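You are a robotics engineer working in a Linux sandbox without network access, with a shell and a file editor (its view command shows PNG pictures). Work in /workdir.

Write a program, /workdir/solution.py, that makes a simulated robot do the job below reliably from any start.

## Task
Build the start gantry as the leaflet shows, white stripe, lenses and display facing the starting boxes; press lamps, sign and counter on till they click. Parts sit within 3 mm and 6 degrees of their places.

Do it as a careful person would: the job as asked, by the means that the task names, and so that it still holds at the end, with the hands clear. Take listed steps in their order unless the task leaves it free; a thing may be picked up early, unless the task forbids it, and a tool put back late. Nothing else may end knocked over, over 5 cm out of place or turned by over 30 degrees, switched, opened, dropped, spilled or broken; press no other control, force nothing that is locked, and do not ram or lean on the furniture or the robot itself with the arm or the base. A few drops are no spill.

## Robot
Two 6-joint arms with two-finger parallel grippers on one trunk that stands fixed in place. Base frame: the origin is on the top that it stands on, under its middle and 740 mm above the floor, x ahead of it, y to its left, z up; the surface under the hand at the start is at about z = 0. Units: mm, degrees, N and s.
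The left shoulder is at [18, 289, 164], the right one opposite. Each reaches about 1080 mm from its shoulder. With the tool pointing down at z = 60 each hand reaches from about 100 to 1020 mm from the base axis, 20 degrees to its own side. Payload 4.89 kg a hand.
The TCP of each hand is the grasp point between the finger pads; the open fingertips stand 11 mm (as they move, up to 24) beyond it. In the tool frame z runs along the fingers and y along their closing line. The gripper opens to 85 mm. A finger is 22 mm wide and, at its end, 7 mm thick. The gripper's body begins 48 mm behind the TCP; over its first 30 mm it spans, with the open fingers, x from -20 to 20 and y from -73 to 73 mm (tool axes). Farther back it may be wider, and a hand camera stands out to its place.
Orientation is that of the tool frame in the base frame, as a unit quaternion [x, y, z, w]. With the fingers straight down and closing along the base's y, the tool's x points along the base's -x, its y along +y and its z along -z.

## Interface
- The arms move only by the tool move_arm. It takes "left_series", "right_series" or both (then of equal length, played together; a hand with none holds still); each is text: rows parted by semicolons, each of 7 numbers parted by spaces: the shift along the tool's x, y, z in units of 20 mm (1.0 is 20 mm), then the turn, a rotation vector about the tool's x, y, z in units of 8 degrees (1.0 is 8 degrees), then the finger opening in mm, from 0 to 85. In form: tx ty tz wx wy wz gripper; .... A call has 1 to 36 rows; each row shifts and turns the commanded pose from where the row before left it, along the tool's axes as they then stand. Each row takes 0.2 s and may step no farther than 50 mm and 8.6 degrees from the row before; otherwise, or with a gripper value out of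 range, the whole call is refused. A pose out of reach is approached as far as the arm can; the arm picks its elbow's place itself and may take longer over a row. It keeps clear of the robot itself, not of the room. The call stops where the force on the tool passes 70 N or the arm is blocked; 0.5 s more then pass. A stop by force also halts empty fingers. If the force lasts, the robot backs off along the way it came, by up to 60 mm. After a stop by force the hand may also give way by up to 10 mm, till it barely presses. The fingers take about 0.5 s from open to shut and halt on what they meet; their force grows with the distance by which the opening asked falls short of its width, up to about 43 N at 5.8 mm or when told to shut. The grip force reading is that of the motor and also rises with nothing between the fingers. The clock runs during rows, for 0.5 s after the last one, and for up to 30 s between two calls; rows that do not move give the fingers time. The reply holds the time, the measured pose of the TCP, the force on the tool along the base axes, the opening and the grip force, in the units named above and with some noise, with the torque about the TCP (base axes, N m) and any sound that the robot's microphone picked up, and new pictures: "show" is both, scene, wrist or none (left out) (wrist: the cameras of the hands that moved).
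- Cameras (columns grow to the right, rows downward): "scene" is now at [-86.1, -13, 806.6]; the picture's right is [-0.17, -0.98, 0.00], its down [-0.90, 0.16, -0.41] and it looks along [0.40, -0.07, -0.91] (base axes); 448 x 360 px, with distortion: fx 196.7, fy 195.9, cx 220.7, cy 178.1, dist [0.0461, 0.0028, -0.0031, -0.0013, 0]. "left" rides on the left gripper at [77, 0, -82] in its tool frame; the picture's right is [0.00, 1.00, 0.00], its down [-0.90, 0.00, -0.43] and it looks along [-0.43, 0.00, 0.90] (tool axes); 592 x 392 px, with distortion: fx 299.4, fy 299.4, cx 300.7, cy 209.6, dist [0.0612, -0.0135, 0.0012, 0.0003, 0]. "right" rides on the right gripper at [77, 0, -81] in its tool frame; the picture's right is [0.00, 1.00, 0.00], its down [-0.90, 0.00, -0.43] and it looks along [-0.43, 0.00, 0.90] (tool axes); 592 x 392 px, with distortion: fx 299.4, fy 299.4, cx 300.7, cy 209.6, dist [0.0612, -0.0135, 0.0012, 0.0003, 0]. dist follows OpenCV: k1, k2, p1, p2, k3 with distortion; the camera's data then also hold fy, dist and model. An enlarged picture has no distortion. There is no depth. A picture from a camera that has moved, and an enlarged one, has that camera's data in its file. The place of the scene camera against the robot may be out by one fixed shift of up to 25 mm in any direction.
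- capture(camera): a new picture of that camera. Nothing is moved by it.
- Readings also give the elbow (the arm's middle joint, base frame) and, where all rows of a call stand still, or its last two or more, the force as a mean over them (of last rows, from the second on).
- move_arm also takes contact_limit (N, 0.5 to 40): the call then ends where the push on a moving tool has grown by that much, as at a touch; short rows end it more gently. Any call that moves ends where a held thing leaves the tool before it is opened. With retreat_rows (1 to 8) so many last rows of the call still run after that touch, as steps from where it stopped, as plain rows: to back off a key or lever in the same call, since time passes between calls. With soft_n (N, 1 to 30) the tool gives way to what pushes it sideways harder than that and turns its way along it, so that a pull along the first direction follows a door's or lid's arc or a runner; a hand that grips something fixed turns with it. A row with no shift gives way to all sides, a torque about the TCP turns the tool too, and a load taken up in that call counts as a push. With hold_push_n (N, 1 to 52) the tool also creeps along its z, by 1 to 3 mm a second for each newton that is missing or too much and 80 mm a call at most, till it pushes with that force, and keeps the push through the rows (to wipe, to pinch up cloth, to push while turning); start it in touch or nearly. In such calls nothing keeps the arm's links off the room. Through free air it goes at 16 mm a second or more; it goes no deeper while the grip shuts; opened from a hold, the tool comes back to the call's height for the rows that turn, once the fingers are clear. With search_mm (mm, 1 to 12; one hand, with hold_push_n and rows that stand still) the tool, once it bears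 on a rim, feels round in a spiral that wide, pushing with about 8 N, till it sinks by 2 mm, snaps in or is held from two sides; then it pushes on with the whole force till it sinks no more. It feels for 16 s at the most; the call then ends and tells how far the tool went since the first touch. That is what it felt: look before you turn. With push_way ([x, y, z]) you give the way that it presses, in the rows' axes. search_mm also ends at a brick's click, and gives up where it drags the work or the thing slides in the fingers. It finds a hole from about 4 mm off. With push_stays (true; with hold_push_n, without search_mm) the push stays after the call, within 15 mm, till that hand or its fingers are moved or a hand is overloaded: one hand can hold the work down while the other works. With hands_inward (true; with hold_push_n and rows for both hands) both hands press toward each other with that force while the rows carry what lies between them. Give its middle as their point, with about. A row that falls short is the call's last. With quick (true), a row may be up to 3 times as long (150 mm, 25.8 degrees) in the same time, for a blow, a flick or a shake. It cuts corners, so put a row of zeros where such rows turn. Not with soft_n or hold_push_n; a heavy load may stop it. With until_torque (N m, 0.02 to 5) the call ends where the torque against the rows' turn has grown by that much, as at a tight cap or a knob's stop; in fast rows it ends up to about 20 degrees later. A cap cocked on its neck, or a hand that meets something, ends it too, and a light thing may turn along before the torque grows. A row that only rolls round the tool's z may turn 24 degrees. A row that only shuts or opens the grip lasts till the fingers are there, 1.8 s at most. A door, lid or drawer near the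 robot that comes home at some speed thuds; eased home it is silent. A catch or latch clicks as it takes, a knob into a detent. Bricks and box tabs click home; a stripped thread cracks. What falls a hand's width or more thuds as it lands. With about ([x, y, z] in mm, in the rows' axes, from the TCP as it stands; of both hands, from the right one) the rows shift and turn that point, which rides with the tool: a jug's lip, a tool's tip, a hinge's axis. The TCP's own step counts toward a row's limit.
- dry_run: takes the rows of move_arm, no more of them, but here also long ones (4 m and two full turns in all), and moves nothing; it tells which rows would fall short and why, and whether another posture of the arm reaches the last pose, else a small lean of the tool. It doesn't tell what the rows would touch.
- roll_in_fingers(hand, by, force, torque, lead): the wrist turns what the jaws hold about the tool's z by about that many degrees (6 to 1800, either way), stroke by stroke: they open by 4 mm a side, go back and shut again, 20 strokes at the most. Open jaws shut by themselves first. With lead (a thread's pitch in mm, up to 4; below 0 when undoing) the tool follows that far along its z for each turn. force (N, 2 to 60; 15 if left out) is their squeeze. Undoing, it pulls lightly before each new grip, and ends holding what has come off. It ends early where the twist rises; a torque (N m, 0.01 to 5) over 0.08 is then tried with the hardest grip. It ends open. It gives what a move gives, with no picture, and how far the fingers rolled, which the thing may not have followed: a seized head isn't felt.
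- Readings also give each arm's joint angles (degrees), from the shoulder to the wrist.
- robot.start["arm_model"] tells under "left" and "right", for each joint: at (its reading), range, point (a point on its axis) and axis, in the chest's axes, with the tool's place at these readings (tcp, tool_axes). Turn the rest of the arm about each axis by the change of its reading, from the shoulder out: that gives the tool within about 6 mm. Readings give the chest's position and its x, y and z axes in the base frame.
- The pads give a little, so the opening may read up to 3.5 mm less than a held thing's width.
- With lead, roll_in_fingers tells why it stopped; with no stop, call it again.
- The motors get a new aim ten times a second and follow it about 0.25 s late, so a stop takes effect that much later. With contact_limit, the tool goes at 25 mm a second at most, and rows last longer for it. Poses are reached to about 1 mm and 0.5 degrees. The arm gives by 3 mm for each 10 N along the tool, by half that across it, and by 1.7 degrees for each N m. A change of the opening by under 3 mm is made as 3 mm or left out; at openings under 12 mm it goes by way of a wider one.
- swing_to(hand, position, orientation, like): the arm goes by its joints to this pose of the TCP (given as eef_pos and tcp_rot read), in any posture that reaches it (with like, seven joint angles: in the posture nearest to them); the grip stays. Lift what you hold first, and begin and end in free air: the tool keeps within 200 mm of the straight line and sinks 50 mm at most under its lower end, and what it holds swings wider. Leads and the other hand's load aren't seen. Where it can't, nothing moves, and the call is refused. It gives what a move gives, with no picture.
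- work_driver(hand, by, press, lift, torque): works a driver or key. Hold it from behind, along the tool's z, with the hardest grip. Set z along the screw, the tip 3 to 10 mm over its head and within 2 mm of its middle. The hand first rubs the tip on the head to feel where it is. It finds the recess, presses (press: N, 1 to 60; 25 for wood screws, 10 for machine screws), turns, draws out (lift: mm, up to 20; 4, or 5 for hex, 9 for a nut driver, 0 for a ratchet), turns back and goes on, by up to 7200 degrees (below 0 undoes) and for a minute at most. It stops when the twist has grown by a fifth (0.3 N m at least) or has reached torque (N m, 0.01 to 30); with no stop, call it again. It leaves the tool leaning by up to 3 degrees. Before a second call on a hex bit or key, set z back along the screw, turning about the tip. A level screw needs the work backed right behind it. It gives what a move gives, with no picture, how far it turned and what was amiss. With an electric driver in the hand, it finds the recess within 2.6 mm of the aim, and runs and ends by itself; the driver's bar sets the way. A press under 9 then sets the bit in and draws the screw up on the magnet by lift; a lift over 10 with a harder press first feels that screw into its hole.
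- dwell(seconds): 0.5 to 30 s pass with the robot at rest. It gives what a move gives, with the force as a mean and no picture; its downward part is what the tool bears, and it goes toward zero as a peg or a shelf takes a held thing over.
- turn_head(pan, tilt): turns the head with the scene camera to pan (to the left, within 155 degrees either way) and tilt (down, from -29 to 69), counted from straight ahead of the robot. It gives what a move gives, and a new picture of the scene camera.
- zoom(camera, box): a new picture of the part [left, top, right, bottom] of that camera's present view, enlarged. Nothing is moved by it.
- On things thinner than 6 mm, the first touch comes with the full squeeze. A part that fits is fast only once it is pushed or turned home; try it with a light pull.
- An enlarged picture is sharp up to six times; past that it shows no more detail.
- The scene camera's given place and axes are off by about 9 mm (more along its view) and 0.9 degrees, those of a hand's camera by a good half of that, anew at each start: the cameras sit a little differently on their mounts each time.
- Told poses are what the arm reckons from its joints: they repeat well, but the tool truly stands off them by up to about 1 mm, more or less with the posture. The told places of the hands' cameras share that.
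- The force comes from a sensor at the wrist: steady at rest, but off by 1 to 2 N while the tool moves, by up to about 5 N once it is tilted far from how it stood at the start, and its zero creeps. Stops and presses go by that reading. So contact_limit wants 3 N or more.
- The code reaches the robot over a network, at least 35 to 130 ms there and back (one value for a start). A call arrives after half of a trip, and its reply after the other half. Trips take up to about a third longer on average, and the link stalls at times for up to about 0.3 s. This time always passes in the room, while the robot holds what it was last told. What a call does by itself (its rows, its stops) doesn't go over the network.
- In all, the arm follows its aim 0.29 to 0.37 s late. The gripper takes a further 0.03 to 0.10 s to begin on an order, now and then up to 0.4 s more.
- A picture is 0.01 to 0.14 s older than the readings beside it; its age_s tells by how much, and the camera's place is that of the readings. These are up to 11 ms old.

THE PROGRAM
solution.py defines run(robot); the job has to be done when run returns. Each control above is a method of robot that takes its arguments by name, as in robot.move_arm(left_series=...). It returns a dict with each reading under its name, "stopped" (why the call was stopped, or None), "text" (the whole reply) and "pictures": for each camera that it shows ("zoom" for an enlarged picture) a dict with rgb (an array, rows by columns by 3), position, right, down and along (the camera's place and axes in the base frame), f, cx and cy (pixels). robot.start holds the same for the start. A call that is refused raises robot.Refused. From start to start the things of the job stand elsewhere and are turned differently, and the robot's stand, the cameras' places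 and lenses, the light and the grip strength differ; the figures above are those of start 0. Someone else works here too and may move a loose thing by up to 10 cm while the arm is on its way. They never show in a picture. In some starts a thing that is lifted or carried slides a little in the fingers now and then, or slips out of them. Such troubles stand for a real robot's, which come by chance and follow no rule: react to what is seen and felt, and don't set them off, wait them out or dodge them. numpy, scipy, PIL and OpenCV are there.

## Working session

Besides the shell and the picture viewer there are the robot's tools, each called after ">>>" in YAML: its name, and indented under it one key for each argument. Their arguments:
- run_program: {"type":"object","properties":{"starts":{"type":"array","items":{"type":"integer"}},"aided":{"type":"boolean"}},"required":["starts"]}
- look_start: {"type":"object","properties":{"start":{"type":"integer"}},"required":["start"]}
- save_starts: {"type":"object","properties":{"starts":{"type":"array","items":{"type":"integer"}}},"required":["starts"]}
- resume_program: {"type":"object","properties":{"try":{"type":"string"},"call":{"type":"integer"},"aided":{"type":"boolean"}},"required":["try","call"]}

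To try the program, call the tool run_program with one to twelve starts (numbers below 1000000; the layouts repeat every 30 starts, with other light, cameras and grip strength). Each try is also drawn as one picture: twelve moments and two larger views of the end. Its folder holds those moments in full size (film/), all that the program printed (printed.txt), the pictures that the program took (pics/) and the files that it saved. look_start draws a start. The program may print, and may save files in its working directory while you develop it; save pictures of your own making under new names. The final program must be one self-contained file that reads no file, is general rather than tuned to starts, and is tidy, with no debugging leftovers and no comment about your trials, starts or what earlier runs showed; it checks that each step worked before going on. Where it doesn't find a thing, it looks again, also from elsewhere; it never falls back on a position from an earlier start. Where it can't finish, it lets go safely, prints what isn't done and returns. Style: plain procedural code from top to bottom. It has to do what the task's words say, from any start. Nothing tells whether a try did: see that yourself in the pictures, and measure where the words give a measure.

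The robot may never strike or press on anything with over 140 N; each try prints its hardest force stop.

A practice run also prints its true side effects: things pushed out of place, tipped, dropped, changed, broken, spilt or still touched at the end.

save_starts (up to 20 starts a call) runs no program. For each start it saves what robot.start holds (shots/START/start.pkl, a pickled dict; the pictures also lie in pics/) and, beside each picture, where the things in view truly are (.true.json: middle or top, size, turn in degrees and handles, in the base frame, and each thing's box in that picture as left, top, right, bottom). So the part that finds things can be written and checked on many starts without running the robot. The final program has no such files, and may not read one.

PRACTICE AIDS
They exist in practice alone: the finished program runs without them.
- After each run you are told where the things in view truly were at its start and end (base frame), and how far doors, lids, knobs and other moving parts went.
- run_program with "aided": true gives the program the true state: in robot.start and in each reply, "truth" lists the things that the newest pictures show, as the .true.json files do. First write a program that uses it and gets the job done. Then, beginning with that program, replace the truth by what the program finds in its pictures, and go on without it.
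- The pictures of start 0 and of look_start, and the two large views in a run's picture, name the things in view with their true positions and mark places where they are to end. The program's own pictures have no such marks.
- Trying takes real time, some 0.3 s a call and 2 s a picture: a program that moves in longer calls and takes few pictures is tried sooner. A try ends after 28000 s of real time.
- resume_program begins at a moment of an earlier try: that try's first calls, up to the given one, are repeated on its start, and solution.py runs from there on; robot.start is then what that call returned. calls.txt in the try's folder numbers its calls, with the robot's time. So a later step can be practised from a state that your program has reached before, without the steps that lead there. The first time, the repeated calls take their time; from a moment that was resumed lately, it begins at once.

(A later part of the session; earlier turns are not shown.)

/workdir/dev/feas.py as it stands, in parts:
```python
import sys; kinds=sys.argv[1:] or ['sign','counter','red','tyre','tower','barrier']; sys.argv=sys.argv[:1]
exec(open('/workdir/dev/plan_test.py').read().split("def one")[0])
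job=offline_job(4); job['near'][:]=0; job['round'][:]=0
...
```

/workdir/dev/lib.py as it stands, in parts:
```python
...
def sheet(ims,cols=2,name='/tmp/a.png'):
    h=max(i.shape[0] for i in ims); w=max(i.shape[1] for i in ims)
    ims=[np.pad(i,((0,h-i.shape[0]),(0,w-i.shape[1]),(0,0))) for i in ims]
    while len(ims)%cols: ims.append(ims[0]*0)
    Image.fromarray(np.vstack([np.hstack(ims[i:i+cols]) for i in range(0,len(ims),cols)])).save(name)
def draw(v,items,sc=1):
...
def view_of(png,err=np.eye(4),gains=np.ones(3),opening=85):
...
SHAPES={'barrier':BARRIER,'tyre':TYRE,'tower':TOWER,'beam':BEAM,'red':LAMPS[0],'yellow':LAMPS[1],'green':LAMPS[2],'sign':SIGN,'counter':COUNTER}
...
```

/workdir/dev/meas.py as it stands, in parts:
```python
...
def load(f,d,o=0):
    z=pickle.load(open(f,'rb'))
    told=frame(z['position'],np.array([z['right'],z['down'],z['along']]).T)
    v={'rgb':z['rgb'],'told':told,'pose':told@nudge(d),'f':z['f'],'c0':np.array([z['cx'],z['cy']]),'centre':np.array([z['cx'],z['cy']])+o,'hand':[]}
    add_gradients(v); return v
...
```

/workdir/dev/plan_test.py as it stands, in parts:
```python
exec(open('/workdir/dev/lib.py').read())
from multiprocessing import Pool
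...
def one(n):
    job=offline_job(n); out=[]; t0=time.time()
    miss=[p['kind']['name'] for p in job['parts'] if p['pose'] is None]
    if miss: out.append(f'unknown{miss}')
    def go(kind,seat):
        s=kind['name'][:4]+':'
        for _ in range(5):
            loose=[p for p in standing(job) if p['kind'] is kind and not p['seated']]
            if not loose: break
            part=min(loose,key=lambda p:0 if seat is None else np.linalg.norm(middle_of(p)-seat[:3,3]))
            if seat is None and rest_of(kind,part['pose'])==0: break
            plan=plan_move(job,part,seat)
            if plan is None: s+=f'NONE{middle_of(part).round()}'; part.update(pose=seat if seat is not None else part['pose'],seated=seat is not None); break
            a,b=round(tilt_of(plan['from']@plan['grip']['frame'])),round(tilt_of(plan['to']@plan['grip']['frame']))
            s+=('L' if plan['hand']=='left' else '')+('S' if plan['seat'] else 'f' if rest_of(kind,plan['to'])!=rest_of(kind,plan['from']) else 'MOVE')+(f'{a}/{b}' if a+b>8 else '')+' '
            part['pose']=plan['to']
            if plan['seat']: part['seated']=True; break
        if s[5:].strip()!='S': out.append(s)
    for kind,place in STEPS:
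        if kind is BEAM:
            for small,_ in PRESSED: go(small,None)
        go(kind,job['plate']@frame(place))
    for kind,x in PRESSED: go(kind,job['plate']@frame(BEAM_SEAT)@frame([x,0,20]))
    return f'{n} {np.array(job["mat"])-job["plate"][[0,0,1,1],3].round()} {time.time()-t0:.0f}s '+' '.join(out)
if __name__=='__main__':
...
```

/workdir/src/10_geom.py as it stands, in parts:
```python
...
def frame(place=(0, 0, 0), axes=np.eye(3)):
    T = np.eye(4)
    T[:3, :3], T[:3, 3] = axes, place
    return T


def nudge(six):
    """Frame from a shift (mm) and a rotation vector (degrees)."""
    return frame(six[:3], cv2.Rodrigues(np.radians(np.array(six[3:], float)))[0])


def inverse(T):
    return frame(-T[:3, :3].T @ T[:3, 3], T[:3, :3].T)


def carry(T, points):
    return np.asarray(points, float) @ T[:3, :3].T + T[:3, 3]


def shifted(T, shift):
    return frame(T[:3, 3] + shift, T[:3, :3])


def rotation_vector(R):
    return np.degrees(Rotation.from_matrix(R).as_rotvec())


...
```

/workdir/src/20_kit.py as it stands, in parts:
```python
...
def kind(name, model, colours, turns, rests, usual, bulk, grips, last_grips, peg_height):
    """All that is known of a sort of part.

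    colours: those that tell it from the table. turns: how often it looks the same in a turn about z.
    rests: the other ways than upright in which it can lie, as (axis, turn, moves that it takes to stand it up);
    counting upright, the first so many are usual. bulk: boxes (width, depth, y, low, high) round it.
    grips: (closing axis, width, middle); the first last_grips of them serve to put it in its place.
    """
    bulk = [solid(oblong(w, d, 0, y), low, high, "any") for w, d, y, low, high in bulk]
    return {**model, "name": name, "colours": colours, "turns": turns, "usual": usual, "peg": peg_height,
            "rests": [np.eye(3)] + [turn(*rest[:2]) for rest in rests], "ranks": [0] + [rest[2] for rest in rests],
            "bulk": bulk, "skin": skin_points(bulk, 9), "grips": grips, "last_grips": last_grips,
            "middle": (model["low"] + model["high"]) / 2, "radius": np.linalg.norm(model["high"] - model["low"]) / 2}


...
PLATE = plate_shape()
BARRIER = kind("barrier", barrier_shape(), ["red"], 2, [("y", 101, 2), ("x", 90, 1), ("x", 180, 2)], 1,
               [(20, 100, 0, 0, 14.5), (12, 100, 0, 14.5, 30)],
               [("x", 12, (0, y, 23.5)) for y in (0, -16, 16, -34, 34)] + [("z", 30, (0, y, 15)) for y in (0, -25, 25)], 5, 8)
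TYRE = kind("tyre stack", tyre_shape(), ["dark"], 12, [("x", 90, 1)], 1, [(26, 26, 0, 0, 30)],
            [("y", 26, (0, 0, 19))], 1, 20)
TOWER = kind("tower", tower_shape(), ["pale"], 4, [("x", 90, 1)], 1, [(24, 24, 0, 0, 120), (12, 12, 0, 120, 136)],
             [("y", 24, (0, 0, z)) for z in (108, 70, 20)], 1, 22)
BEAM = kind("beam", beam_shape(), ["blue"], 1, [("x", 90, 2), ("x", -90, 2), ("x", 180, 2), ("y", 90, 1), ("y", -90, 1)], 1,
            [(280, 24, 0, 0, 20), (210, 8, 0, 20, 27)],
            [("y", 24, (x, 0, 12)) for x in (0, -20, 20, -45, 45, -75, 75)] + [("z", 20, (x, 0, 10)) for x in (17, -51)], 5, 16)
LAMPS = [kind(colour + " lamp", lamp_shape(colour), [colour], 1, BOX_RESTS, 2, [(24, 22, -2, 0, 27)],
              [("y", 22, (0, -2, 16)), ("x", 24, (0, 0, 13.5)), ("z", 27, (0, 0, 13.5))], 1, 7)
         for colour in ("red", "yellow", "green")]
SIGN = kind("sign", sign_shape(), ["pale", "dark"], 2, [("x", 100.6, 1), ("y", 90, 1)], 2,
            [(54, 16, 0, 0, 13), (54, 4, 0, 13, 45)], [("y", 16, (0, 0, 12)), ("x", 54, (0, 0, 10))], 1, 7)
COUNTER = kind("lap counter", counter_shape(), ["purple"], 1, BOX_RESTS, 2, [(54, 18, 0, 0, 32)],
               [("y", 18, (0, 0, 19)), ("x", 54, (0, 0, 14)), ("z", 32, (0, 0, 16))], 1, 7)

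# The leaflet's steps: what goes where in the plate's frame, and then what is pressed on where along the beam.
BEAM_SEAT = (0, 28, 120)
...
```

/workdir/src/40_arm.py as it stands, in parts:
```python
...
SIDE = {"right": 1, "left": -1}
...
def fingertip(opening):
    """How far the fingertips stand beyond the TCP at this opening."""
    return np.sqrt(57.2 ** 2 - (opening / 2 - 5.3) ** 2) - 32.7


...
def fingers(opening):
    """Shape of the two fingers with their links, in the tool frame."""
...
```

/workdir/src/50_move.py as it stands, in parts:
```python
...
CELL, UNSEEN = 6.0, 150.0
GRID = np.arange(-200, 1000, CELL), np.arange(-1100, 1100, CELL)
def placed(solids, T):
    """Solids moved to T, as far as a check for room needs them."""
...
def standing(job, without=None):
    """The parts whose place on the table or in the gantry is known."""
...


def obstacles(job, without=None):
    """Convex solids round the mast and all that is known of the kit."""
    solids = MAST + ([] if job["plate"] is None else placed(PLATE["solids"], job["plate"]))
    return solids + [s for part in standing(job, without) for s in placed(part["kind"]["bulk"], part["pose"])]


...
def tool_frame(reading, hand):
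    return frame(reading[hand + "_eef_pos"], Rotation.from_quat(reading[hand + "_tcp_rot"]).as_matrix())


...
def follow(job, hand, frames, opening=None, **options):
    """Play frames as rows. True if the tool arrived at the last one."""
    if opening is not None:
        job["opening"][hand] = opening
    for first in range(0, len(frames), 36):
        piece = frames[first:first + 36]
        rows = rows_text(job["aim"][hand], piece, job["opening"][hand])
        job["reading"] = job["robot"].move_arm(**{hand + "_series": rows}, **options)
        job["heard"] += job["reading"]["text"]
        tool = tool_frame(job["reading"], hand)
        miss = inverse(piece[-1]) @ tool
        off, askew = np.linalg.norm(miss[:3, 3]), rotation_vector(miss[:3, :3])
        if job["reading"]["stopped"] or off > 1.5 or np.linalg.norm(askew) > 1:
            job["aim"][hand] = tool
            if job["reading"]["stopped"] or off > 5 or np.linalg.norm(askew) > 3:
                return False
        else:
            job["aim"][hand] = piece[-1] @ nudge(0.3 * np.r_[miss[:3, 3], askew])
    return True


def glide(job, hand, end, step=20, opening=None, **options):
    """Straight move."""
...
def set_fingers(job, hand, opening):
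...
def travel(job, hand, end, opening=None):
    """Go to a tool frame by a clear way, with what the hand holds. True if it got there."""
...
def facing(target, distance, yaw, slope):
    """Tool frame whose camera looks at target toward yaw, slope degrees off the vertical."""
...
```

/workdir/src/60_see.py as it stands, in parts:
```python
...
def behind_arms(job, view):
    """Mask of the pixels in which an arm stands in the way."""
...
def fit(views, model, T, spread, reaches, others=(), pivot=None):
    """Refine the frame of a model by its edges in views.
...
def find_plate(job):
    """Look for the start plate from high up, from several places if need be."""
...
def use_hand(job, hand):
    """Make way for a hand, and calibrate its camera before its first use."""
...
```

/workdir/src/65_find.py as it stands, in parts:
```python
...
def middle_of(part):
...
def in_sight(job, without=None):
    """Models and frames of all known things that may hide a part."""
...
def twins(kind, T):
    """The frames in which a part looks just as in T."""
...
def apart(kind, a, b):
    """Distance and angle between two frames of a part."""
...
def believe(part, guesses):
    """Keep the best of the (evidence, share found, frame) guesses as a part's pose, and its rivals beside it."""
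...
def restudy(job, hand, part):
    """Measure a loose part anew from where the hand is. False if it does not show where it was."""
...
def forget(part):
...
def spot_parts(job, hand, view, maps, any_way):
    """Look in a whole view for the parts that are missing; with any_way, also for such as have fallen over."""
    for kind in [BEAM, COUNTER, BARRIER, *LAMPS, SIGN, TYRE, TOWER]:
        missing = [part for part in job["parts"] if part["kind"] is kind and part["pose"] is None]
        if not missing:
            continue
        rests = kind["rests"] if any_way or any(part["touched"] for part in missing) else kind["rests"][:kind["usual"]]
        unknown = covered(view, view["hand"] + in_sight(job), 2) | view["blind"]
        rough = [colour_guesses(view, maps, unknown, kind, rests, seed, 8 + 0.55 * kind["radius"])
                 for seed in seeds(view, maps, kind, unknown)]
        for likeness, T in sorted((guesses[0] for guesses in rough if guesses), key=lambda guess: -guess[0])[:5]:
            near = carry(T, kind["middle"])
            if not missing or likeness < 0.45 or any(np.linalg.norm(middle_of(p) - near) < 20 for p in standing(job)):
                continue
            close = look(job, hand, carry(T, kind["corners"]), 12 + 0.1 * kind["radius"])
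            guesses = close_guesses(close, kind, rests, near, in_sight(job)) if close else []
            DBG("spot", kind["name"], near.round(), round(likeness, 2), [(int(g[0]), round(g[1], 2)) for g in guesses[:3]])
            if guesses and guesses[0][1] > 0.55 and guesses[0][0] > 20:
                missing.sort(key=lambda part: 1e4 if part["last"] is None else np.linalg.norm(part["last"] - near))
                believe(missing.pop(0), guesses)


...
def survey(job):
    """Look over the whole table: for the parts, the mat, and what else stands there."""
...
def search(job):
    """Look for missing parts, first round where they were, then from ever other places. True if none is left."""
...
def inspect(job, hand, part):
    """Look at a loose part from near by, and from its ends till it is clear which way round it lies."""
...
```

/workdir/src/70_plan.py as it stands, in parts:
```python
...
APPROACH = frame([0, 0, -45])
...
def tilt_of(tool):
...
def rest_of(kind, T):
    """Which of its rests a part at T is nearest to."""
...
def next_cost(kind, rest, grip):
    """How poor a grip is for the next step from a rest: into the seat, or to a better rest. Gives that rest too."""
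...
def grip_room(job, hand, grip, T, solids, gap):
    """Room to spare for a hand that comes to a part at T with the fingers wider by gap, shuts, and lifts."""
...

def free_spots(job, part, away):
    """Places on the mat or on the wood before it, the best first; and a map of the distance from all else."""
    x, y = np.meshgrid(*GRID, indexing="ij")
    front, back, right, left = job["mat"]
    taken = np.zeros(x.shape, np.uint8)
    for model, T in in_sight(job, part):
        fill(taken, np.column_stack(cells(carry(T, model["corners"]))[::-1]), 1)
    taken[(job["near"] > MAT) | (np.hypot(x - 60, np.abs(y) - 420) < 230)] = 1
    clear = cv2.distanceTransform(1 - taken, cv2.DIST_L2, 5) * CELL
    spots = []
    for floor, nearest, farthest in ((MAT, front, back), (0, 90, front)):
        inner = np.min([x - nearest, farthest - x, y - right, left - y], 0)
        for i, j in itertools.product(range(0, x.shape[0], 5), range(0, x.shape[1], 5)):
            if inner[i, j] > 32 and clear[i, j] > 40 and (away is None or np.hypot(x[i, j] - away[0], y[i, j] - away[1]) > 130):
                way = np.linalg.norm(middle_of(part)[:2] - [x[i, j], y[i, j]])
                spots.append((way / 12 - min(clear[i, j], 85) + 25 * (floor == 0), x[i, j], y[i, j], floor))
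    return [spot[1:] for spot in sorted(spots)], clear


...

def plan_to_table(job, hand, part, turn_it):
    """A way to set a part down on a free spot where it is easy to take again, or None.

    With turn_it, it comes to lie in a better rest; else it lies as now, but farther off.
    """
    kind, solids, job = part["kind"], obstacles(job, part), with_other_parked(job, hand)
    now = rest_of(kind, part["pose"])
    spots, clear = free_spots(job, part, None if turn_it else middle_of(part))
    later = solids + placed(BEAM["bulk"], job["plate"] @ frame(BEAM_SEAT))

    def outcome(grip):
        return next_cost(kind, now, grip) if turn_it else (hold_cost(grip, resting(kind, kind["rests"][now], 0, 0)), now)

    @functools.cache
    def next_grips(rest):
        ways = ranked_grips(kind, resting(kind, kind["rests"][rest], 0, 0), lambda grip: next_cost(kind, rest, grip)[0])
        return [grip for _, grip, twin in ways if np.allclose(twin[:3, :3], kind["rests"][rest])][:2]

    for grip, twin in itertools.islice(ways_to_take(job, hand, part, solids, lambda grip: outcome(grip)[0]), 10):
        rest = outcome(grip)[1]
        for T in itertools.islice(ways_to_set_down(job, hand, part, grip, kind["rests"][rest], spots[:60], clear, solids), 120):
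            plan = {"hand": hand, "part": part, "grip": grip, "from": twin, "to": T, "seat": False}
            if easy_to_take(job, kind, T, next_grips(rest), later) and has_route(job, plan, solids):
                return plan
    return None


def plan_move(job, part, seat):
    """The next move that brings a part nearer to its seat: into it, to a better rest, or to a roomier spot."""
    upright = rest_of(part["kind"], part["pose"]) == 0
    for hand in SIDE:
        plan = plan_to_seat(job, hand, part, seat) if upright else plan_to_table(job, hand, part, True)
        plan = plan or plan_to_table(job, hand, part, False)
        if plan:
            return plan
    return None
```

```bash
cd /workdir; python3 - <<'E'
s=open('src/70_plan.py').read()
s=s.replace('''def plan_to_table(job, hand, part, turn_it):
    """A way to set a part down on a free spot where it is easy to take again, or None.

    With turn_it, it comes to lie in a better rest; else it lies as now, but farther off.
    """''','''def plan_to_table(job, hand, part, away=None):
    """A way to set a part down on a free spot where it is easy to take again, or None.

    It comes to lie in a better rest; or, with away, as it lies now but far from that point.
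    """''')
s=s.replace('free_spots(job, part, None if turn_it else middle_of(part))','free_spots(job, part, away)')
s=s.replace('''    later = solids + placed(BEAM["bulk"], job["plate"] @ frame(BEAM_SEAT))
''','''    later = solids + [s for other, seat in STEPS for s in placed(other["bulk"], job["plate"] @ frame(seat))]
''')
s=s.replace('return next_cost(kind, now, grip) if turn_it else (','return next_cost(kind, now, grip) if away is None else (')
s=s.replace('plan_to_table(job, hand, part, True)','plan_to_table(job, hand, part)').replace('plan_to_table(job, hand, part, False)','plan_to_table(job, hand, part, middle_of(part))')
s+='''

def plan_to_clear(job, part, seat):
    """A move that takes a loose part out of another's way, or None."""
    others = sorted((p for p in loose(job) if p is not part), key=lambda p: np.linalg.norm(middle_of(p) - middle_of(part)))
    for count, other in enumerate(others[:3], 1):
        if plan_move({**job, "parts": [p for p in job["parts"] if all(p is not q for q in others[:count])]}, part, seat):
            return next(filter(None, (plan_to_table(job, hand, other, middle_of(part)) for hand in SIDE)), None)
    return None
'''
open('src/70_plan.py','w').write(s)
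s=open('src/50_move.py').read()
s=s.replace('''def obstacles(job''','''def loose(job):
    return [part for part in standing(job) if not part["seated"]]


def obstacles(job''')
s=s.replace('''            if job["reading"]["stopped"] or off > 5 or np.linalg.norm(askew) > 3:
''','''            if job["reading"]["stopped"] or off > 5 or np.linalg.norm(askew) > 3:
                if "contact_limit" not in options and "hold_push_n" not in options: DBG("STOP", hand, round(off, 1), tool[:3, 3].round(), job["reading"]["stopped"], job["reading"]["text"].split("\\n")[-1][:200])
''')
open('src/50_move.py','w').write(s)
s=open('src/65_find.py').read()
s=s.replace('''            DBG("spot", kind["name"], near.round(), round(likeness, 2), [(int(g[0]), round(g[1], 2)) for g in guesses[:3]])
            if guesses and guesses[0][1] > 0.55 and guesses[0][0] > 20:
''','''            if guesses and guesses[0][1] > 0.55 and guesses[0][0] > 20:
                DBG("spot", kind["name"], near.round(), round(likeness, 2), [(int(g[0]), round(g[1], 2)) for g in guesses[:3]])
''')
open('src/65_find.py','w').write(s)
s=open('src/20_kit.py').read()
a=s.index("# The leaflet's steps")
s=s[:a]+'''# The leaflet's steps: what goes where in the plate's frame. What goes on the beam is pressed on.
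STEPS = [(BARRIER, (-98, 0, 0)), (BARRIER, (98, 0, 0)), (TYRE, (-128, -36, 0)), (TYRE, (128, -36, 0)),
         (TOWER, (-128, 28, 0)), (TOWER, (128, 28, 0)), (BEAM, (0, 28, 120)),
         (LAMPS[0], (-34, 28, 140)), (LAMPS[1], (0, 28, 140)), (LAMPS[2], (34, 28, 140)),
         (SIGN, (-85, 28, 140)), (COUNTER, (85, 28, 140))]
PRESSED = [*LAMPS, SIGN, COUNTER]
'''
s=s.replace('''"middle": (model["low"]''','''"pressed": peg_height == 7, "middle": (model["low"]''')
open('src/20_kit.py','w').write(s)
E
cat > src/80_work.py <<'E'


# ---------------------------------------------------------------- handling parts

def tool_now(job, hand):
    return tool_frame(job["reading"], hand)


def still_held(job, part):
    """Check by the fingers' opening that a part is in the hand; if it is not, forget where it is."""
    hand = part["hand"]
    if hand is None:
        return False
    part["pose"] = tool_now(job, hand) @ part["in_hand"]
    if abs(job["reading"][hand + "_grip_width"] - part["grip"]["width"]) < 4:
        return True
    DBG("LOST", part["kind"]["name"], job["reading"][hand + "_grip_width"], middle_of(part).round(), job["reading"]["text"].split("\n")[-2:])
    let_go(job, part)
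    forget(part)
    return False


def let_go(job, part, gap=12):
    """Open the fingers and draw them back."""
    hand = part["hand"]
    set_fingers(job, hand, part["grip"]["width"] + gap)
    part["hand"] = None
    glide(job, hand, job["aim"][hand] @ APPROACH)


def measure_in_hand(job, part):
    """Find how a part sits between the fingers, where it may have slid or turned. False if that is unclear."""
    kind, hand = part["kind"], part["hand"]
    corners = np.clip(carry(part["in_hand"], kind["corners"]), [-150, -60, -20], [60, 60, 200])
    view = look(job, hand, carry(tool_now(job, hand), corners), 14)
    tool = view["tool"]
    pivot = tool @ frame([0, 0, fingertip(part["grip"]["width"]) - 10])

    def attempt(x, z, angle, reaches):
        start = pivot @ nudge([x, 0, z, 0, angle, 0]) @ inverse(pivot) @ tool @ part["in_hand"]
        T, found, matches = fit([view], kind, start, [2, 0.5, 1, 0.4, 3, 0.4], reaches, pivot=pivot)
        return sum((2 * m["hit"] - 1).sum() for m in matches), found, T

    best = attempt(0, 0, 0, (2, 1.3, 0.9, 0.7))
    first = best[1]
    if best[1] < 0.8:
        slides = itertools.product((0, -5, 5, -10, 10), (0, 5, 10, -5), (0, -8, 8, -18, 18))
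        slid = max((attempt(*slide, (3.5, 2, 1.2, 0.7)) for slide in slides), key=lambda guess: guess[0])
        if slid[1] > best[1] + 0.06:
            best = slid
    change = inverse(pivot) @ best[2] @ inverse(tool @ part["in_hand"]) @ pivot
    if best[1] < 0.8 or np.linalg.norm(change[:3, 3]) > 1.5 or np.linalg.norm(rotation_vector(change[:3, :3])) > 2.5: DBG("  in hand", pic(job), round(first, 2), round(best[1], 2), change[:3, 3].round(1), rotation_vector(change[:3, :3]).round(1))
    if best[1] > 0.5:
        part["in_hand"] = inverse(tool) @ best[2]
    return best[1] > 0.5


def take(job, plan):
    """Grip a part as planned and lift it. False if it is not in the hand then."""
    hand, part, grip = plan["hand"], plan["part"], plan["grip"]
    kind, before, tool = part["kind"], part["pose"], plan["from"] @ grip["frame"]
    if not travel(job, hand, tool @ APPROACH, grip["width"] + 16):
        DBG("NO WAY to take", kind["name"])
        part["failed"].append(tool)
        return False
    if not restudy(job, hand, part):
        DBG("GONE", kind["name"], pic(job))
        forget(part)
        return False
    T = max(twins(kind, part["pose"]), key=lambda twin: np.trace(twin[:3, :3].T @ plan["from"][:3, :3]))
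    distance, angle = apart(kind, before, T)
    tool = T @ grip["frame"]
    DBG("take", kind["name"], hand[0], pic(job), middle_of(part).round(), round(part["guesses"][0][1], 2), round(distance, 1), round(angle, 1), "tilt", round(tilt_of(tool)), "seat" if plan["seat"] else "")
    if distance > 5 or angle > 9:
        return False
    if grip_room(job, hand, grip, T, obstacles(job, part), 16) < -2:
        DBG("NO ROOM")
        part["failed"].append(tool)
        return False
    glide(job, hand, tool @ frame([0, 0, -35]))
    if not glide(job, hand, tool, 9, contact_limit=9) and np.linalg.norm(tool_now(job, hand)[:3, 3] - tool[:3, 3]) > 3:
        DBG("BLOCKED", tool_now(job, hand)[:3, 3] - tool[:3, 3], job["reading"]["text"].split("\n")[-1][:200])
        glide(job, hand, tool @ APPROACH)
        part["failed"].append(tool)
        part["touched"] = True
        return False
    planned = inverse(grip["frame"])
    off = inverse(tool_now(job, hand)) @ T @ grip["frame"]
    part.update(hand=hand, grip=grip, touched=True,
                in_hand=nudge([off[0, 3], 0, off[2, 3], 0, rotation_vector(off[:3, :3])[1], 0]) @ planned)
    set_fingers(job, hand, 0)
    if not still_held(job, part):
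        part["failed"].append(tool)
        return False
    glide(job, hand, shifted(job["aim"][hand], [0, 0, 40]), 10)
    if still_held(job, part):
        measure_in_hand(job, part)
    return part["hand"] is not None


def move_held(job, part, T, height, step, **options):
    """Move a held part straight to a height over T."""
    return glide(job, part["hand"], shifted(T, [0, 0, height]) @ inverse(part["in_hand"]), step, **options)


def bring_over(job, part, T, height):
    """Carry a held part till it hovers over T, and see how it sits in the hand. False if it does not get there."""
    arrived = travel(job, part["hand"], shifted(T, [0, 0, 40]) @ inverse(part["in_hand"]))
    if not still_held(job, part) or not arrived:
        DBG("NO WAY over")
        return False
    move_held(job, part, T, height, 10, contact_limit=10)
    if not still_held(job, part):
        return False
    measure_in_hand(job, part)
    return True


def set_down(job, part, T):
    """Lower a held part till the table bears it at T, and let go."""
    hand = part["hand"]
    if not bring_over(job, part, T, 20):
        return
    move_held(job, part, T, 8, 6, contact_limit=6)
    move_held(job, part, T, -3, 2, contact_limit=4)
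    if still_held(job, part):
        DBG("  set down", (part["pose"][:3, 3] - T[:3, 3]).round(1), T[:3, 3].round(), "tilt", round(tilt_of(job["aim"][hand])))
        let_go(job, part)
        believe(part, [(0, 1, T)])
        if not restudy(job, hand, part):
            DBG("NOT THERE", pic(job))
            forget(part)


def push_home(job, part, seat):
    """Lower a held part onto its pegs. True if it is down, and has clicked if it is one that clicks."""
    hand, kind = part["hand"], part["kind"]

    def left_over():
        return (tool_now(job, hand) @ part["in_hand"])[2, 3] - seat[2, 3]

    def press(force, **more):
        down = job["aim"][hand][:3, :3].T @ [0, 0, -1]
        follow(job, hand, [job["aim"][hand]] * 8, hold_push_n=force, push_way=down.round(4).tolist(), **more)
        note("press")

    def note(what):
        DBG("  ", what, ((tool_now(job, hand) @ part["in_hand"])[:3, 3] - seat[:3, 3]).round(1), job["reading"][hand + "_ft_force"], [t[:130] for t in job["reading"]["text"].split("\n")[17:] if "as much as was asked" not in t])

    job["heard"] = ""
    move_held(job, part, seat, kind["peg"] + 2, 5)
    move_held(job, part, seat, -2, 3, contact_limit=14)
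    note("lower")
    if left_over() > kind["peg"] - 3.2 and still_held(job, part):
        press(12, search_mm=4)
    if still_held(job, part) and ("click" not in job["heard"] if kind["pressed"] else left_over() > 2):
        press(32 if kind["pressed"] else 15)
    return still_held(job, part) and ("click" in job["heard"] or left_over() < 2.2)


def put_in_place(job, part, seat):
    """Fit a held part into its seat and let go; where that fails, it is still held or lost."""
    hand, kind = part["hand"], part["kind"]
    beam = next(p for p in job["parts"] if p["kind"] is BEAM)
    model, place = (BEAM, beam["pose"]) if kind["pressed"] else (PLATE, job["plate"])
    for _ in range(3):
        if not bring_over(job, part, seat, kind["peg"] + 10):
            return
        view = look(job, hand)
        others = [(p["kind"], p["pose"]) for p in standing(job) if p["kind"] is not model] + [(kind, view["tool"] @ part["in_hand"])]
        T, found, _ = fit([view], model, place, [1, 1, 0.5, 0.1, 0.1, 0.3], (2.5, 1.5, 1, 0.8), others, pivot=frame(seat[:3, 3]))
        seen = T @ inverse(place) @ seat
        DBG("  support", pic(job), round(found, 2), (seen[:3, 3] - seat[:3, 3]).round(1), rotation_vector(seen[:3, :3] @ seat[:3, :3].T).round(1)[2])
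        aim = frame([*seen[:2, 3], seat[2, 3]], seat[:3, :3]) if found > 0.45 and apart(kind, seen, seat)[0] < 3 else seat
        if push_home(job, part, aim):
            let_go(job, part, 10)
            part.update(pose=seat, seated=True)
            view = look(job, hand, carry(seat, kind["corners"]), 10)
            T, found, _ = fit([view], kind, seat, [1, 1, 1, 1, 1, 1], (2.5, 1.5, 1, 0.8), in_sight(job, part))
            DBG("  seated", pic(job), round(found, 2), (T[:3, 3] - seat[:3, 3]).round(1), rotation_vector(T[:3, :3] @ seat[:3, :3].T).round(1))
            return
        if part["hand"] is None:
            return
        glide(job, hand, shifted(job["aim"][hand], [0, 0, 25]), 8)


def carry_out(job, plan):
    """Make one planned move. Where the part cannot go where it should, it is put back."""
    part = plan["part"]
    use_hand(job, plan["hand"])
    if take(job, plan):
        (put_in_place if plan["seat"] else set_down)(job, part, plan["to"])
    if part["hand"]:
        part["failed"].append(plan["from"] @ plan["grip"]["frame"])
        set_down(job, part, plan["from"])
    if part["hand"]:
        raise RuntimeError(f"the {part['kind']['name']} could not be put back")


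def bring(job, kind, place=None):
    """Bring a loose part of a kind to its place on the plate; with no place, stand it upright. True if that is done."""
    for _ in range(12):
        seat = None if place is None else job["plate"] @ frame(place)
        search(job)
        parts = [part for part in loose(job) if part["kind"] is kind]
        if not parts:
            break
        part = parts[0] if seat is None else min(parts, key=lambda p: np.linalg.norm(middle_of(p) - seat[:3, 3]))
        if seat is None and rest_of(kind, part["pose"]) == 0:
            return True
        use_hand(job, "right")
        if not inspect(job, "right", part) or not search(job) or seat is None and rest_of(kind, part["pose"]) == 0:
            continue
        plan = plan_move(job, part, seat) or seat is not None and plan_to_clear(job, part, seat)
        if not plan:
            DBG("NO PLAN", kind["name"], middle_of(part).round())
            break
        carry_out(job, plan)
        if part["seated"]:
            return True
    return False


def new_job(robot):
    job = {"robot": robot, "reading": robot.start, "heard": "", "plate": None, "mat": None, "calibrated": [], "mount": {},
           "aim": {hand: tool_frame(robot.start, hand) for hand in SIDE}, "opening": dict.fromkeys(SIDE, 85),
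           "error": dict.fromkeys(SIDE, np.eye(4)), "gains": dict.fromkeys(SIDE, np.ones(3)),
           "parts": [{"kind": kind, "pose": None, "last": None, "hand": None, "seated": False, "touched": False, "failed": []}
                     for kind, _ in STEPS]}
    for name in ("heights", "near", "round"):
        job[name] = np.full([len(steps) for steps in GRID], UNSEEN, np.float32)
    for hand in SIDE:
        shot = robot.start["pictures"][hand]
        axes = Rotation.from_matrix(np.array([shot["right"], shot["down"], shot["along"]]).T).as_matrix()
        job["mount"][hand] = inverse(job["aim"][hand]) @ frame(shot["position"], axes)
    return job


def build(job):
    for hand in SIDE:
        glide(job, hand, shifted(job["aim"][hand], [0, 0, max(0, 370 - job["aim"][hand][2, 3])]), 40)
    find_plate(job)
    use_hand(job, "right")
    survey(job)
    for kind, place in STEPS:
        if kind is TOWER or kind is BEAM:
            for small in PRESSED:
                bring(job, small)
        if not bring(job, kind, place):
            raise RuntimeError(f"a {kind['name']} is not in its place")
E
cat > src/11_dbg.py <<'E'


def DBG(*a):
    with open("log.txt", "a") as f:
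        print(*a, file=f)


def pic(job):
    return f"#{len(job.get('meta', []))}"
E
cat > dev/t_all.py <<'E'

import pickle, traceback
np.set_printoptions(suppress=True, precision=2, linewidth=200)
NAMES={'striped barrier':BARRIER,'tyre stack':TYRE,'lattice tower':TOWER,'blue gantry beam':BEAM,'red start lamp':LAMPS[0],'yellow start lamp':LAMPS[1],'green start lamp':LAMPS[2],'chequered sign':SIGN,'purple lap counter':COUNTER}
class Spy:
    def __init__(s,r): s.r=r; s.start=r.start; s.truth=[]; s.t=0; s.sounds=[]
    def __getattr__(s,n):
        def f(**k):
            out=getattr(s.r,n)(**k)
            if n in('zoom','capture'): s.truth=out.get('truth',[])
            s.t=out.get('time_s',s.t)
            for t in out['text'].split('\n'):
                if 'thud' in t or 'crack' in t: DBG('SOUND',s.t,t[:150])
            return out
        return f
_look=look
def look(job,hand,points=None,margin=0.0):
    v=_look(job,hand,points,margin)
    if v is None: return v
    m={k:a for k,a in v.items() if k not in("gx","gy","hand","rgb","blind")}
    m.update(opening=round(job["reading"][hand+"_grip_width"]),aim=dict(job["aim"]),truth=job["robot"].truth,plate=job["plate"],t=job["robot"].t,
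        parts=[(p["kind"]["name"],p["pose"],p["hand"],p.get("in_hand"),p["seated"]) for p in job["parts"]])
    job["meta"].append(m)
    for t in job["robot"].truth:
        k=NAMES.get(t["name"])
        if k is None: continue
        ps=[p for p in job["parts"] if p["kind"] is k]
        if any(p["pose"] is None and p["last"] is None for p in ps): continue
        d=min([np.linalg.norm(carry(v["tool"]@p["in_hand"] if p["hand"]==hand else p["pose"],k["middle"])-t["centre"]) for p in ps if p["pose"] is not None],default=99)
        key=(t["name"],tuple(np.round(np.array(t["centre"])/6)))
        if d>4.5 and key not in job["told"]:
            job["told"].add(key); DBG("  TRUTH",pic(job),f'{job["robot"].t:.0f}s',t["name"],t["centre"],t["yaw"],t["tilt"],"off",round(d))
    return v
def extra(job): pass
def run(robot):
    job=new_job(Spy(robot)); job["meta"]=[]; job["told"]=set()
    try:
        build(job)
        DBG("DONE",job["robot"].t)
        extra(job)
    except Exception:
        DBG("FAILED",traceback.format_exc()[-700:])
    finally:
        pickle.dump({k:job[k] for k in ("heights","near","mat","plate","meta","error","gains")},open("room.pkl","wb"))
E
cat dev/t_all.py > dev/t_front.py; cat >> dev/t_front.py <<'E'
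def extra(job):
    for x in (-90,0,90):
        c=carry(job["plate"],[x,28,140])
        for yaw,slope in ((0,60),(40,55),(-40,55)):
            if travel(job,"right",facing(c,220,yaw,slope),85):
                look(job,"right",carry(job["plate"],[[x-55,28,115],[x+55,28,190]]),5); DBG("front",pic(job))
E
cat >> dev/lib.py <<'E'
def run_data(d):
    d=sorted(glob.glob(f'/workdir/runs/{d}*'))[-1] if '/' not in d else d
    r=pickle.load(open(d+'/room.pkl','rb')); r['dir']=d
    r['pngs']=sorted([f for f in glob.glob(d+'/pics/*.png') if not os.path.basename(f).startswith('000')],key=lambda f:int(os.path.basename(f).split('_')[0]))
    return r
def run_view(r,k):
    m=r['meta'][k-1]; v=view_of(r['pngs'][k-1]); assert np.allclose(v['told'],m['told'],atol=0.01)
    v.update(m); v['hand']=[(fingers(m['opening']),m['tool'])]; v['blind']=behind_arms({'aim':m['aim']},v); return v
KINDS={k['name']:k for k in SHAPES.values()}
def believed(v): return [(KINDS[n],v['tool']@ih if h==v['camera'] else T) for n,T,h,ih,s in v['parts'] if T is not None]
E
cat > dev/show.py <<'E'
exec(open('/workdir/dev/lib.py').read())
# show.py run cols scale n n n  (n with 'o' suffix: overlay beliefs)
r=run_data(sys.argv[1]); ims=[]; sc=float(sys.argv[3])
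for a in sys.argv[4:]:
    v=run_view(r,int(a.rstrip('o')))
    im=draw(v,believed(v) if a.endswith('o') else [],sc); cv2.putText(im,a,(3,14),0,0.5,(255,255,0),1); ims.append(im)
sheet(ims,int(sys.argv[2]))
E
python3 - <<'E'
s=open('/workdir/dev/plan_test.py').read()
a=s.index("    for kind,place in STEPS:"); b=s.index("    return f'{n}")
s=s[:a]+'''    for kind,place in STEPS:
        if kind is BEAM or kind is TOWER:
            for small in PRESSED: go(small,None)
        go(kind,job['plate']@frame(place))
'''+s[b:]
s=s.replace("if s[5:].strip()!='S'","if s[5:].strip() not in ('S','')").replace("{np.array(job[\"mat\"])-job[\"plate\"][[0,0,1,1],3].round()} ","")
open('/workdir/dev/plan_test.py','w').write(s)
E
dev/build.sh dev/t_front.py; OMP_NUM_THREADS=1 timeout 550 python3 dev/plan_test.py 2>&1 | tail -20
```

```text
{'barrier': 1076, 'tyre': 336, 'tower': 742, 'beam': 1310, 'red': 3696, 'yellow': 3696, 'green': 3696, 'sign': 2000, 'counter': 3696}
0 7s red :f45/45  yell:f30/60  gree:f30/60  sign:MOVE11/11 f56/45  lap :MOVE15/15 f45/45  beam:S15/15 
1 5s tyre:S15/15  red :MOVE f45/45  yell:f30/60  gree:f30/60  sign:MOVE19/19 f41/60  lap :f30/60  beam:S15/15 
2 3s tyre:S15/15  red :f45/45  yell:f45/45  gree:MOVE f45/45  sign:MOVE34/34 f56/45  lap :MOVE30/30 f45/45 
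3 4s barr:S30/30  tyre:S15/15  red :f30/60  yell:f45/45  gree:f30/60  sign:MOVE f41/60  lap :f30/60  beam:S15/15 
4 4s barr:S15/15  red :MOVE15/15 f45/45  yell:f45/45  gree:f45/45  sign:f56/45  lap :MOVE f45/45  beam:S15/15 
5 6s barr:S15/15  tyre:S15/15  red :f45/45  yell:MOVE30/30 f45/45  gree:MOVE f45/45  sign:MOVE26/26 f56/45  lap :f45/45  beam:S15/15 
6 7s barr:S15/15  tyre:S30/30  red :MOVE f45/45  yell:MOVE f45/45  gree:f30/60  sign:MOVE f56/45  lap :MOVE f45/45  beam:S30/30 
9 9s barr:S15/15  tyre:S15/15  red :MOVE f45/45  yell:MOVE f45/45  gree:f45/45  sign:f41/60  lap :MOVE f45/45  beam:MOVE30/30 S 
10 7s barr:S15/15  tyre:S15/15  tyre:S15/15  red :f45/45  yell:f45/45  gree:f45/45  sign:MOVE f56/45  lap :MOVE30/30 f45/45  beam:S15/15 
12 4s red :MOVE f45/45  yell:f45/45  gree:MOVE15/15 f45/45  sign:MOVE f56/45  lap :MOVE15/15 f45/45  beam:S15/15 
14 12s tyre:S15/15  red :f30/60  yell:MOVE f45/45  gree:LMOVE f45/45  sign:NONE[ 347. -331.    6.] lap :f45/45  sign:MOVE11/11 f56/45  beam:S15/15 
16 2s red :f30/60  yell:MOVE30/30 f45/45  gree:MOVE f45/45  sign:f41/60  lap :f45/45  beam:S15/15 
18 14s barr:S15/15  red :MOVE f45/45  yell:f45/45  gree:MOVE f45/45  sign:MOVE f56/45  lap :MOVE30/30 f45/45 
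19 55s red :MOVE15/15 f45/45  yell:MOVE30/30 f45/45  gree:MOVE f45/45  sign:NONE[ 455. -330.    6.] lap :f45/45  sign:MOVE f56/45 
```

>>> run_program:
  starts: [0,4,14]
  aided: true

```text
start 0: the program ran to its end; ended at 774 s after 464 calls; force stops 0; side effects: none; picture: runs/014_start0/film.png
truly, at the start (base frame, mm): striped barrier middle [587.0, 94.0, 15.0], turned -142.0 degrees; tyre stack middle [435.0, 18.0, 17.0], turned -164.0 degrees; lattice tower middle [392.0, 99.0, 70.0], turned -69.0 degrees; striped barrier middle [470.0, -168.0, 17.0], turned 19.0 degrees; tyre stack middle [457.0, -297.0, 17.0], turned 177.0 degrees; lattice tower middle [482.0, -373.0, 70.0], turned -118.0 degrees; blue gantry beam middle [156.0, -200.0, 15.0], turned -37.0 degrees; red start lamp middle [233.0, 66.0, 13.0], turned -54.0 degrees; yellow start lamp middle [239.0, -32.0, 13.0], turned -4.0 degrees; green start lamp middle [474.0, -84.0, 13.0], turned -170.0 degrees; chequered sign middle [402.0, -395.0, 8.0], turned -96.0 degrees; purple lap counter middle [475.0, -440.0, 11.0], turned -170.0 degrees; gantry leaflet middle [664.0, -184.0, 133.0], turned -91.0 degrees; teal body shell middle [359.0, 290.0, 24.0], turned -93.0 degrees; start plate middle [365.0, -175.0, 19.0], turned -90.0 degrees; red top deck middle [445.0, 400.0, 14.0], turned -90.0 degrees
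truly, at the end (base frame, mm): striped barrier middle [365.0, -273.0, 29.0], turned -90.0 degrees; tyre stack middle [329.0, -47.0, 29.0], turned -104.0 degrees; lattice tower middle [393.0, -47.0, 82.0], turned -90.0 degrees; striped barrier middle [365.0, -77.0, 29.0], turned 90.0 degrees; tyre stack middle [329.0, -303.0, 29.0], turned 125.0 degrees; lattice tower middle [511.0, -342.0, 14.0], turned -29.0 degrees; blue gantry beam middle [156.0, -200.0, 15.0], turned -37.0 degrees; red start lamp middle [250.0, 69.0, 16.0], turned 150.0 degrees; yellow start lamp middle [490.0, 70.0, 16.0], turned -1.0 degrees; green start lamp middle [491.0, -19.0, 16.0], turned 1.0 degrees; chequered sign middle [370.0, -407.0, 25.0], turned 180.0 degrees; purple lap counter middle [461.0, -470.0, 18.0], turned 150.0 degrees; start plate middle [365.0, -175.0, 19.0], turned -90.0 degrees; gantry leaflet middle [664.0, -184.0, 133.0], turned -91.0 degrees

start 4: the program ran to its end; ended at 381 s after 246 calls; force stops 0; side effects: gantry sign is still touched; picture: runs/014_start4/film.png
truly, at the start (base frame, mm): striped barrier middle [100.0, -211.0, 15.0], turned -123.0 degrees; tyre stack middle [460.0, -213.0, 17.0], turned 167.0 degrees; lattice tower middle [442.0, 10.0, 70.0], turned -99.0 degrees; striped barrier middle [414.0, -511.0, 17.0], turned -178.0 degrees; tyre stack middle [497.0, -367.0, 17.0], turned 77.0 degrees; lattice tower middle [479.0, -573.0, 70.0], turned -68.0 degrees; blue gantry beam middle [272.0, -326.0, 16.0], turned -90.0 degrees; red start lamp middle [433.0, 107.0, 13.0], turned 46.0 degrees; yellow start lamp middle [230.0, -94.0, 13.0], turned -160.0 degrees; green start lamp middle [374.0, -21.0, 13.0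], turned -4.0 degrees; chequered sign middle [147.0, -503.0, 6.0], turned 71.0 degrees; purple lap counter middle [509.0, -276.0, 11.0], turned 130.0 degrees; gantry leaflet middle [665.0, -288.0, 133.0], turned -90.0 degrees; start plate middle [365.0, -275.0, 19.0], turned -90.0 degrees; teal body shell middle [359.0, 190.0, 24.0], turned -93.0 degrees; red top deck middle [445.0, 300.0, 14.0], turned -90.0 degrees
truly, at the end (base frame, mm): striped barrier middle [365.0, -177.0, 29.0], turned -90.0 degrees; tyre stack middle [329.0, -147.0, 29.0], turned -111.0 degrees; lattice tower middle [442.0, 10.0, 70.0], turned -99.0 degrees; striped barrier middle [365.0, -373.0, 29.0], turned -90.0 degrees; tyre stack middle [329.0, -403.0, 29.0], turned -4.0 degrees; lattice tower middle [479.0, -573.0, 70.0], turned -68.0 degrees; blue gantry beam middle [272.0, -326.0, 16.0], turned -90.0 degrees; red start lamp middle [280.0, -20.0, 16.0], turned -120.0 degrees; yellow start lamp middle [490.0, -79.0, 16.0], turned 90.0 degrees; green start lamp middle [370.0, -50.0, 16.0], turned 90.0 degrees; chequered sign middle [145.0, -503.0, 15.0], turned 71.0 degrees; purple lap counter middle [509.0, -276.0, 11.0], turned 130.0 degrees; start plate middle [365.0, -275.0, 19.0], turned -90.0 degrees; orange kit motor middle [455.0, 553.0, 10.0], turned -84.0 degrees; kit chassis middle [355.0, 425.0, 70.0], turned -90.0 degrees

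start 14: the program ran to its end; ended at 756 s after 449 calls; force stops 0; side effects: none; picture: runs/014_start14/film.png
truly, at the start (base frame, mm): striped barrier middle [92.0, 71.0, 15.0], turned -7.0 degrees; tyre stack middle [420.0, 15.0, 17.0], turned 112.0 degrees; lattice tower middle [363.0, 152.0, 70.0], turned -78.0 degrees; striped barrier middle [454.0, -168.0, 17.0], turned 116.0 degrees; tyre stack middle [118.0, -249.0, 15.0], turned 0.0 degrees; lattice tower middle [425.0, -377.0, 70.0], turned -78.0 degrees; blue gantry beam middle [195.0, -200.0, 16.0], turned -94.0 degrees; red start lamp middle [453.0, -65.0, 13.0], turned 18.0 degrees; yellow start lamp middle [198.0, -13.0, 13.0], turned 157.0 degrees; green start lamp middle [594.0, 168.0, 11.0], turned -136.0 degrees; chequered sign middle [347.0, -331.0, 8.0], turned 83.0 degrees; purple lap counter middle [413.0, -434.0, 11.0], turned 27.0 degrees; gantry leaflet middle [614.0, -125.0, 133.0], turned -90.0 degrees; teal body shell middle [309.0, 340.0, 24.0], turned -93.0 degrees; red top deck middle [395.0, 450.0, 14.0], turned -90.0 degrees; deck rest middle [395.0, 450.0, 8.0], turned -90.0 degrees
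truly, at the end (base frame, mm): striped barrier middle [315.0, -223.0, 29.0], turned -90.0 degrees; tyre stack middle [279.0, 3.0, 29.0], turned 165.0 degrees; lattice tower middle [343.0, 3.0, 82.0], turned -90.0 degrees; striped barrier middle [315.0, -27.0, 29.0], turned 90.0 degrees; tyre stack middle [279.0, -253.0, 29.0], turned 15.0 degrees; lattice tower middle [343.0, -253.0, 82.0], turned -90.0 degrees; blue gantry beam middle [344.0, -124.0, 148.0], turned -90.0 degrees; red start lamp middle [342.0, -90.0, 168.0], turned -90.0 degrees; yellow start lamp middle [342.0, -124.0, 168.0], turned -90.0 degrees; green start lamp middle [342.0, -158.0, 168.0], turned -90.0 degrees; chequered sign middle [344.0, -39.0, 177.0], turned -90.0 degrees; purple lap counter middle [344.0, -209.0, 170.0], turned -90.0 degrees; start plate middle [315.0, -125.0, 19.0], turned -90.0 degrees; kit chassis middle [305.0, 575.0, 70.0], turned -90.0 degrees; white-spoked kit wheel middle [263.0, 700.0, 19.0], turned 0.0 degrees; pink foam bumper middle [340.0, 700.0, 7.0], turned -83.0 degrees
```

```bash
cd /workdir; grep -v "^spot" runs/014_start14/log.txt | cut -c1-200 | tail -62
```

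```text
  in hand #110 0.69 0.69 [-0.1  0.   0.2] [ 0.1  0.1 -0. ]
  support #111 0.93 [-0.2  0.1 -0. ] -0.0
   lower [-0.1 -0.3 -0.3] [-1.1, -0.9, 5.4] ["right joints allow a turn about the tool's z of: [130.0, -210.0]", 'chest position: [-0.0, -0.1, 164.0]', 'chest axes: [[1.0, 0.0, 0.0001], [0.0, 1.0, 0.0
  seated #112 0.79 [-1.  -0.1 -0.5] [-0.2 -0.   0.1]
take sign r #115 [ 346. -331.    8.] 0.94 0.6 0.2 tilt 11 
  set down [ 0.5  0.3 -0.7] [329. 111.  12.] tilt 11
take sign r #121 [341. 131.   8.] 0.97 0.1 0.4 tilt 57 
  set down [ 0.   0.1 -0.4] [340. 130.   2.] tilt 47
take tower r #127 [ 424. -376.   70.] 0.74 0.3 0.3 tilt 0 seat
  in hand #128 0.71 0.71 [-0.4  0.4  0.2] [ 0.1  0.  -0. ]
  in hand #129 0.69 0.69 [-0.   0.   0.1] [ 0.1  0.1 -0. ]
  support #130 0.91 [-0.2 -0.2 -0. ] 0.0
   lower [-0.1  0.1 -0.5] [-0.7, 0.4, 5.4] ["right joints allow a turn about the tool's z of: [160.0, -180.0]", 'chest position: [-0.0, -0.1, 164.0]', 'chest axes: [[1.0, 0.0, 0.0001], [0.0, 1.0, 0.0]
  seated #131 0.78 [-1.1  0.1 -0.2] [-0.1 -0.1  0.2]
take beam r #134 [ 194. -200.   15.] 0.89 0.4 0.1 tilt 15 seat
  support #137 0.82 [-0.   0.1  0. ] 0.0
   lower [-0.3 -0.5 -0.7] [-0.7, -0.7, 6.0] ["right joints allow a turn about the tool's z of: [230.0, -120.0]", 'chest position: [-0.0, -0.1, 164.0]', 'chest axes: [[1.0, 0.0, 0.0001], [0.0, 1.0, 0.0
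  seated #138 0.92 [-0.1 -0.3 -0.1] [-0.1  0.   0.1]
take red lamp r #141 [249. 159.  15.] 0.93 1.0 0.6 tilt 0 seat
  support #144 0.82 [-0.1 -0.4 -0. ] 0.0
   lower [ 0.3 -0.   4.4] [-0.1, -0.1, 1.9] ["right joints allow a turn about the tool's z of: [230.0, -110.0]", 'chest position: [-0.0, -0.1, 164.0]', 'chest axes: [[1.0, 0.0, 0.0], [0.0, 1.0, 0.0], 
   press [-0.3 -0.2 -0.1] [0.1, -0.4, 1.7] ['right_joint angles: [31.4, -6.3, 0.0, 120.7, 114.5, 90.1, -58.5]', 'right_elbow: [17.0, -437.9, 585.8]', "right joints allow a turn about the tool's z of: 
   press [ 0.8 -0.1 -0.2] [-2.9, -2.3, 31.0] ['right_joint angles: [31.4, -6.2, 0.0, 120.8, 114.8, 90.1, -58.6]', 'right_elbow: [17.1, -438.1, 586.8]', "right joints allow a turn about the tool's z of
STOP right 11.7 [340. -91. 215.] None head pan, tilt: [-9.0, 64.5]
  seated #145 0.88 [ 0.   0.2 -0.1] [ 0.2 -0.   0.2]
GONE yellow lamp #148
  TRUTH #149 576s yellow start lamp [190.0, 71.0, 16.0] -90.0 0 off 99
take yellow lamp r #155 [190.  70.  15.] 0.91 1.5 0.2 tilt 0 seat
  support #158 0.91 [-0.1 -0.1 -0. ] 0.0
   lower [ 0.8 -0.1  1. ] [-0.7, -0.7, 8.2] ["right joints allow a turn about the tool's z of: [230.0, -110.0]", 'chest position: [-0.0, -0.1, 164.0]', 'chest axes: [[1.0, 0.0, 0.0001], [0.0, 1.0, 0.0
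   press [ 1.7 -0.2  0.1] [-2.4, -2.6, 30.5] ['right_joint angles: [27.2, -10.2, 0.0, 124.3, 114.9, 90.0, -62.9]', 'right_elbow: [-10.0, -448.0, 581.8]', "right joints allow a turn about the tool's z 
STOP right 12.9 [ 341. -125.  215.] None head pan, tilt: [-9.0, 64.5]
  seated #159 0.9 [ 0.6  0.1 -0.2] [-0.4  0.1 -0. ]
take green lamp r #162 [429. 101.  15.] 0.88 1.2 0.5 tilt 1 seat
  in hand #163 0.8 0.92 [-1.3  0.7 -0.3] [ 0.1 -0.1 -0. ]
  support #165 0.61 [ 0.1  0.1 -0. ] 0.0
   lower [0.5 0.6 0.7] [0.9, -0.1, 8.3] ["right joints allow a turn about the tool's z of: [60.0, -280.0]", 'chest position: [-0.0, -0.1, 164.0]', 'chest axes: [[1.0, 0.0, 0.0001], [0.0, 1.0, 0.0], [-
   press [ 1.6  0.4 -0.2] [-0.6, -0.4, 31.3] ['right_joint angles: [23.2, -13.9, 0.0, 127.0, 114.0, 90.5, 113.2]', 'right_elbow: [-36.9, -454.1, 577.1]', "right joints allow a turn about the tool's z 
STOP right 13.1 [ 339. -156.  215.] None head pan, tilt: [-9.0, 64.5]
  seated #166 0.93 [ 0.2  1.  -0.7] [-0.6 -0.  -0.1]
take sign r #169 [339. 131.  24.] 0.91 0.8 0.4 tilt 0 seat
  support #172 0.53 [ 0.1 -0.1  0. ] 0.0
   lower [ 0.7 -0.2  1.1] [-0.9, -0.8, 9.2] ["right joints allow a turn about the tool's z of: [220.0, -120.0]", 'chest position: [-0.0, -0.1, 164.0]', 'chest axes: [[1.0, 0.0, 0.0001], [0.0, 1.0, 0.0
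   press [0.6 0.1 0.1] [-2.4, -4.1, 30.4] ['right_joint angles: [37.1, 0.1, 0.0, 114.8, 114.9, 90.3, -53.1]', 'right_elbow: [56.0, -414.1, 588.8]', "right joints allow a turn about the tool's z of: [2
STOP right 13.2 [343. -39. 215.] None head pan, tilt: [-9.0, 64.5]
  seated #173 0.94 [ 0.6 -0.1  0.3] [0.  0.  0.2]
  TRUTH #176 687s purple lap counter [429.0, -169.0, 18.0] -1.0 0 off 99
take lap counter r #179 [ 430. -169.   18.] 0.96 1.6 0.2 tilt 0 seat
  support #182 0.81 [0.2 0.  0. ] 0.0
   lower [ 0.6 -0.2  1.2] [-1.0, -0.9, 7.5] ["right joints allow a turn about the tool's z of: [250.0, -90.0]", 'chest position: [-0.0, -0.1, 164.0]', 'chest axes: [[1.0, 0.0, 0.0001], [0.0, 1.0, 0.0]
   press [ 1.7 -0.2 -0. ] [-3.5, -3.0, 31.0] ['right_joint angles: [13.8, -19.4, 0.0, 129.9, 110.7, 89.5, -76.2]', 'right_elbow: [-79.2, -447.0, 564.8]', "right joints allow a turn about the tool's z 
STOP right 12.6 [ 343. -210.  219.] None head pan, tilt: [-9.0, 64.5]
  seated #183 0.96 [ 0.4 -0.3  0.3] [-0.5  0.   0. ]
DONE 721.1
front #184
front #185
front #186
front #187
front #188
front #189
front #190
front #191
```

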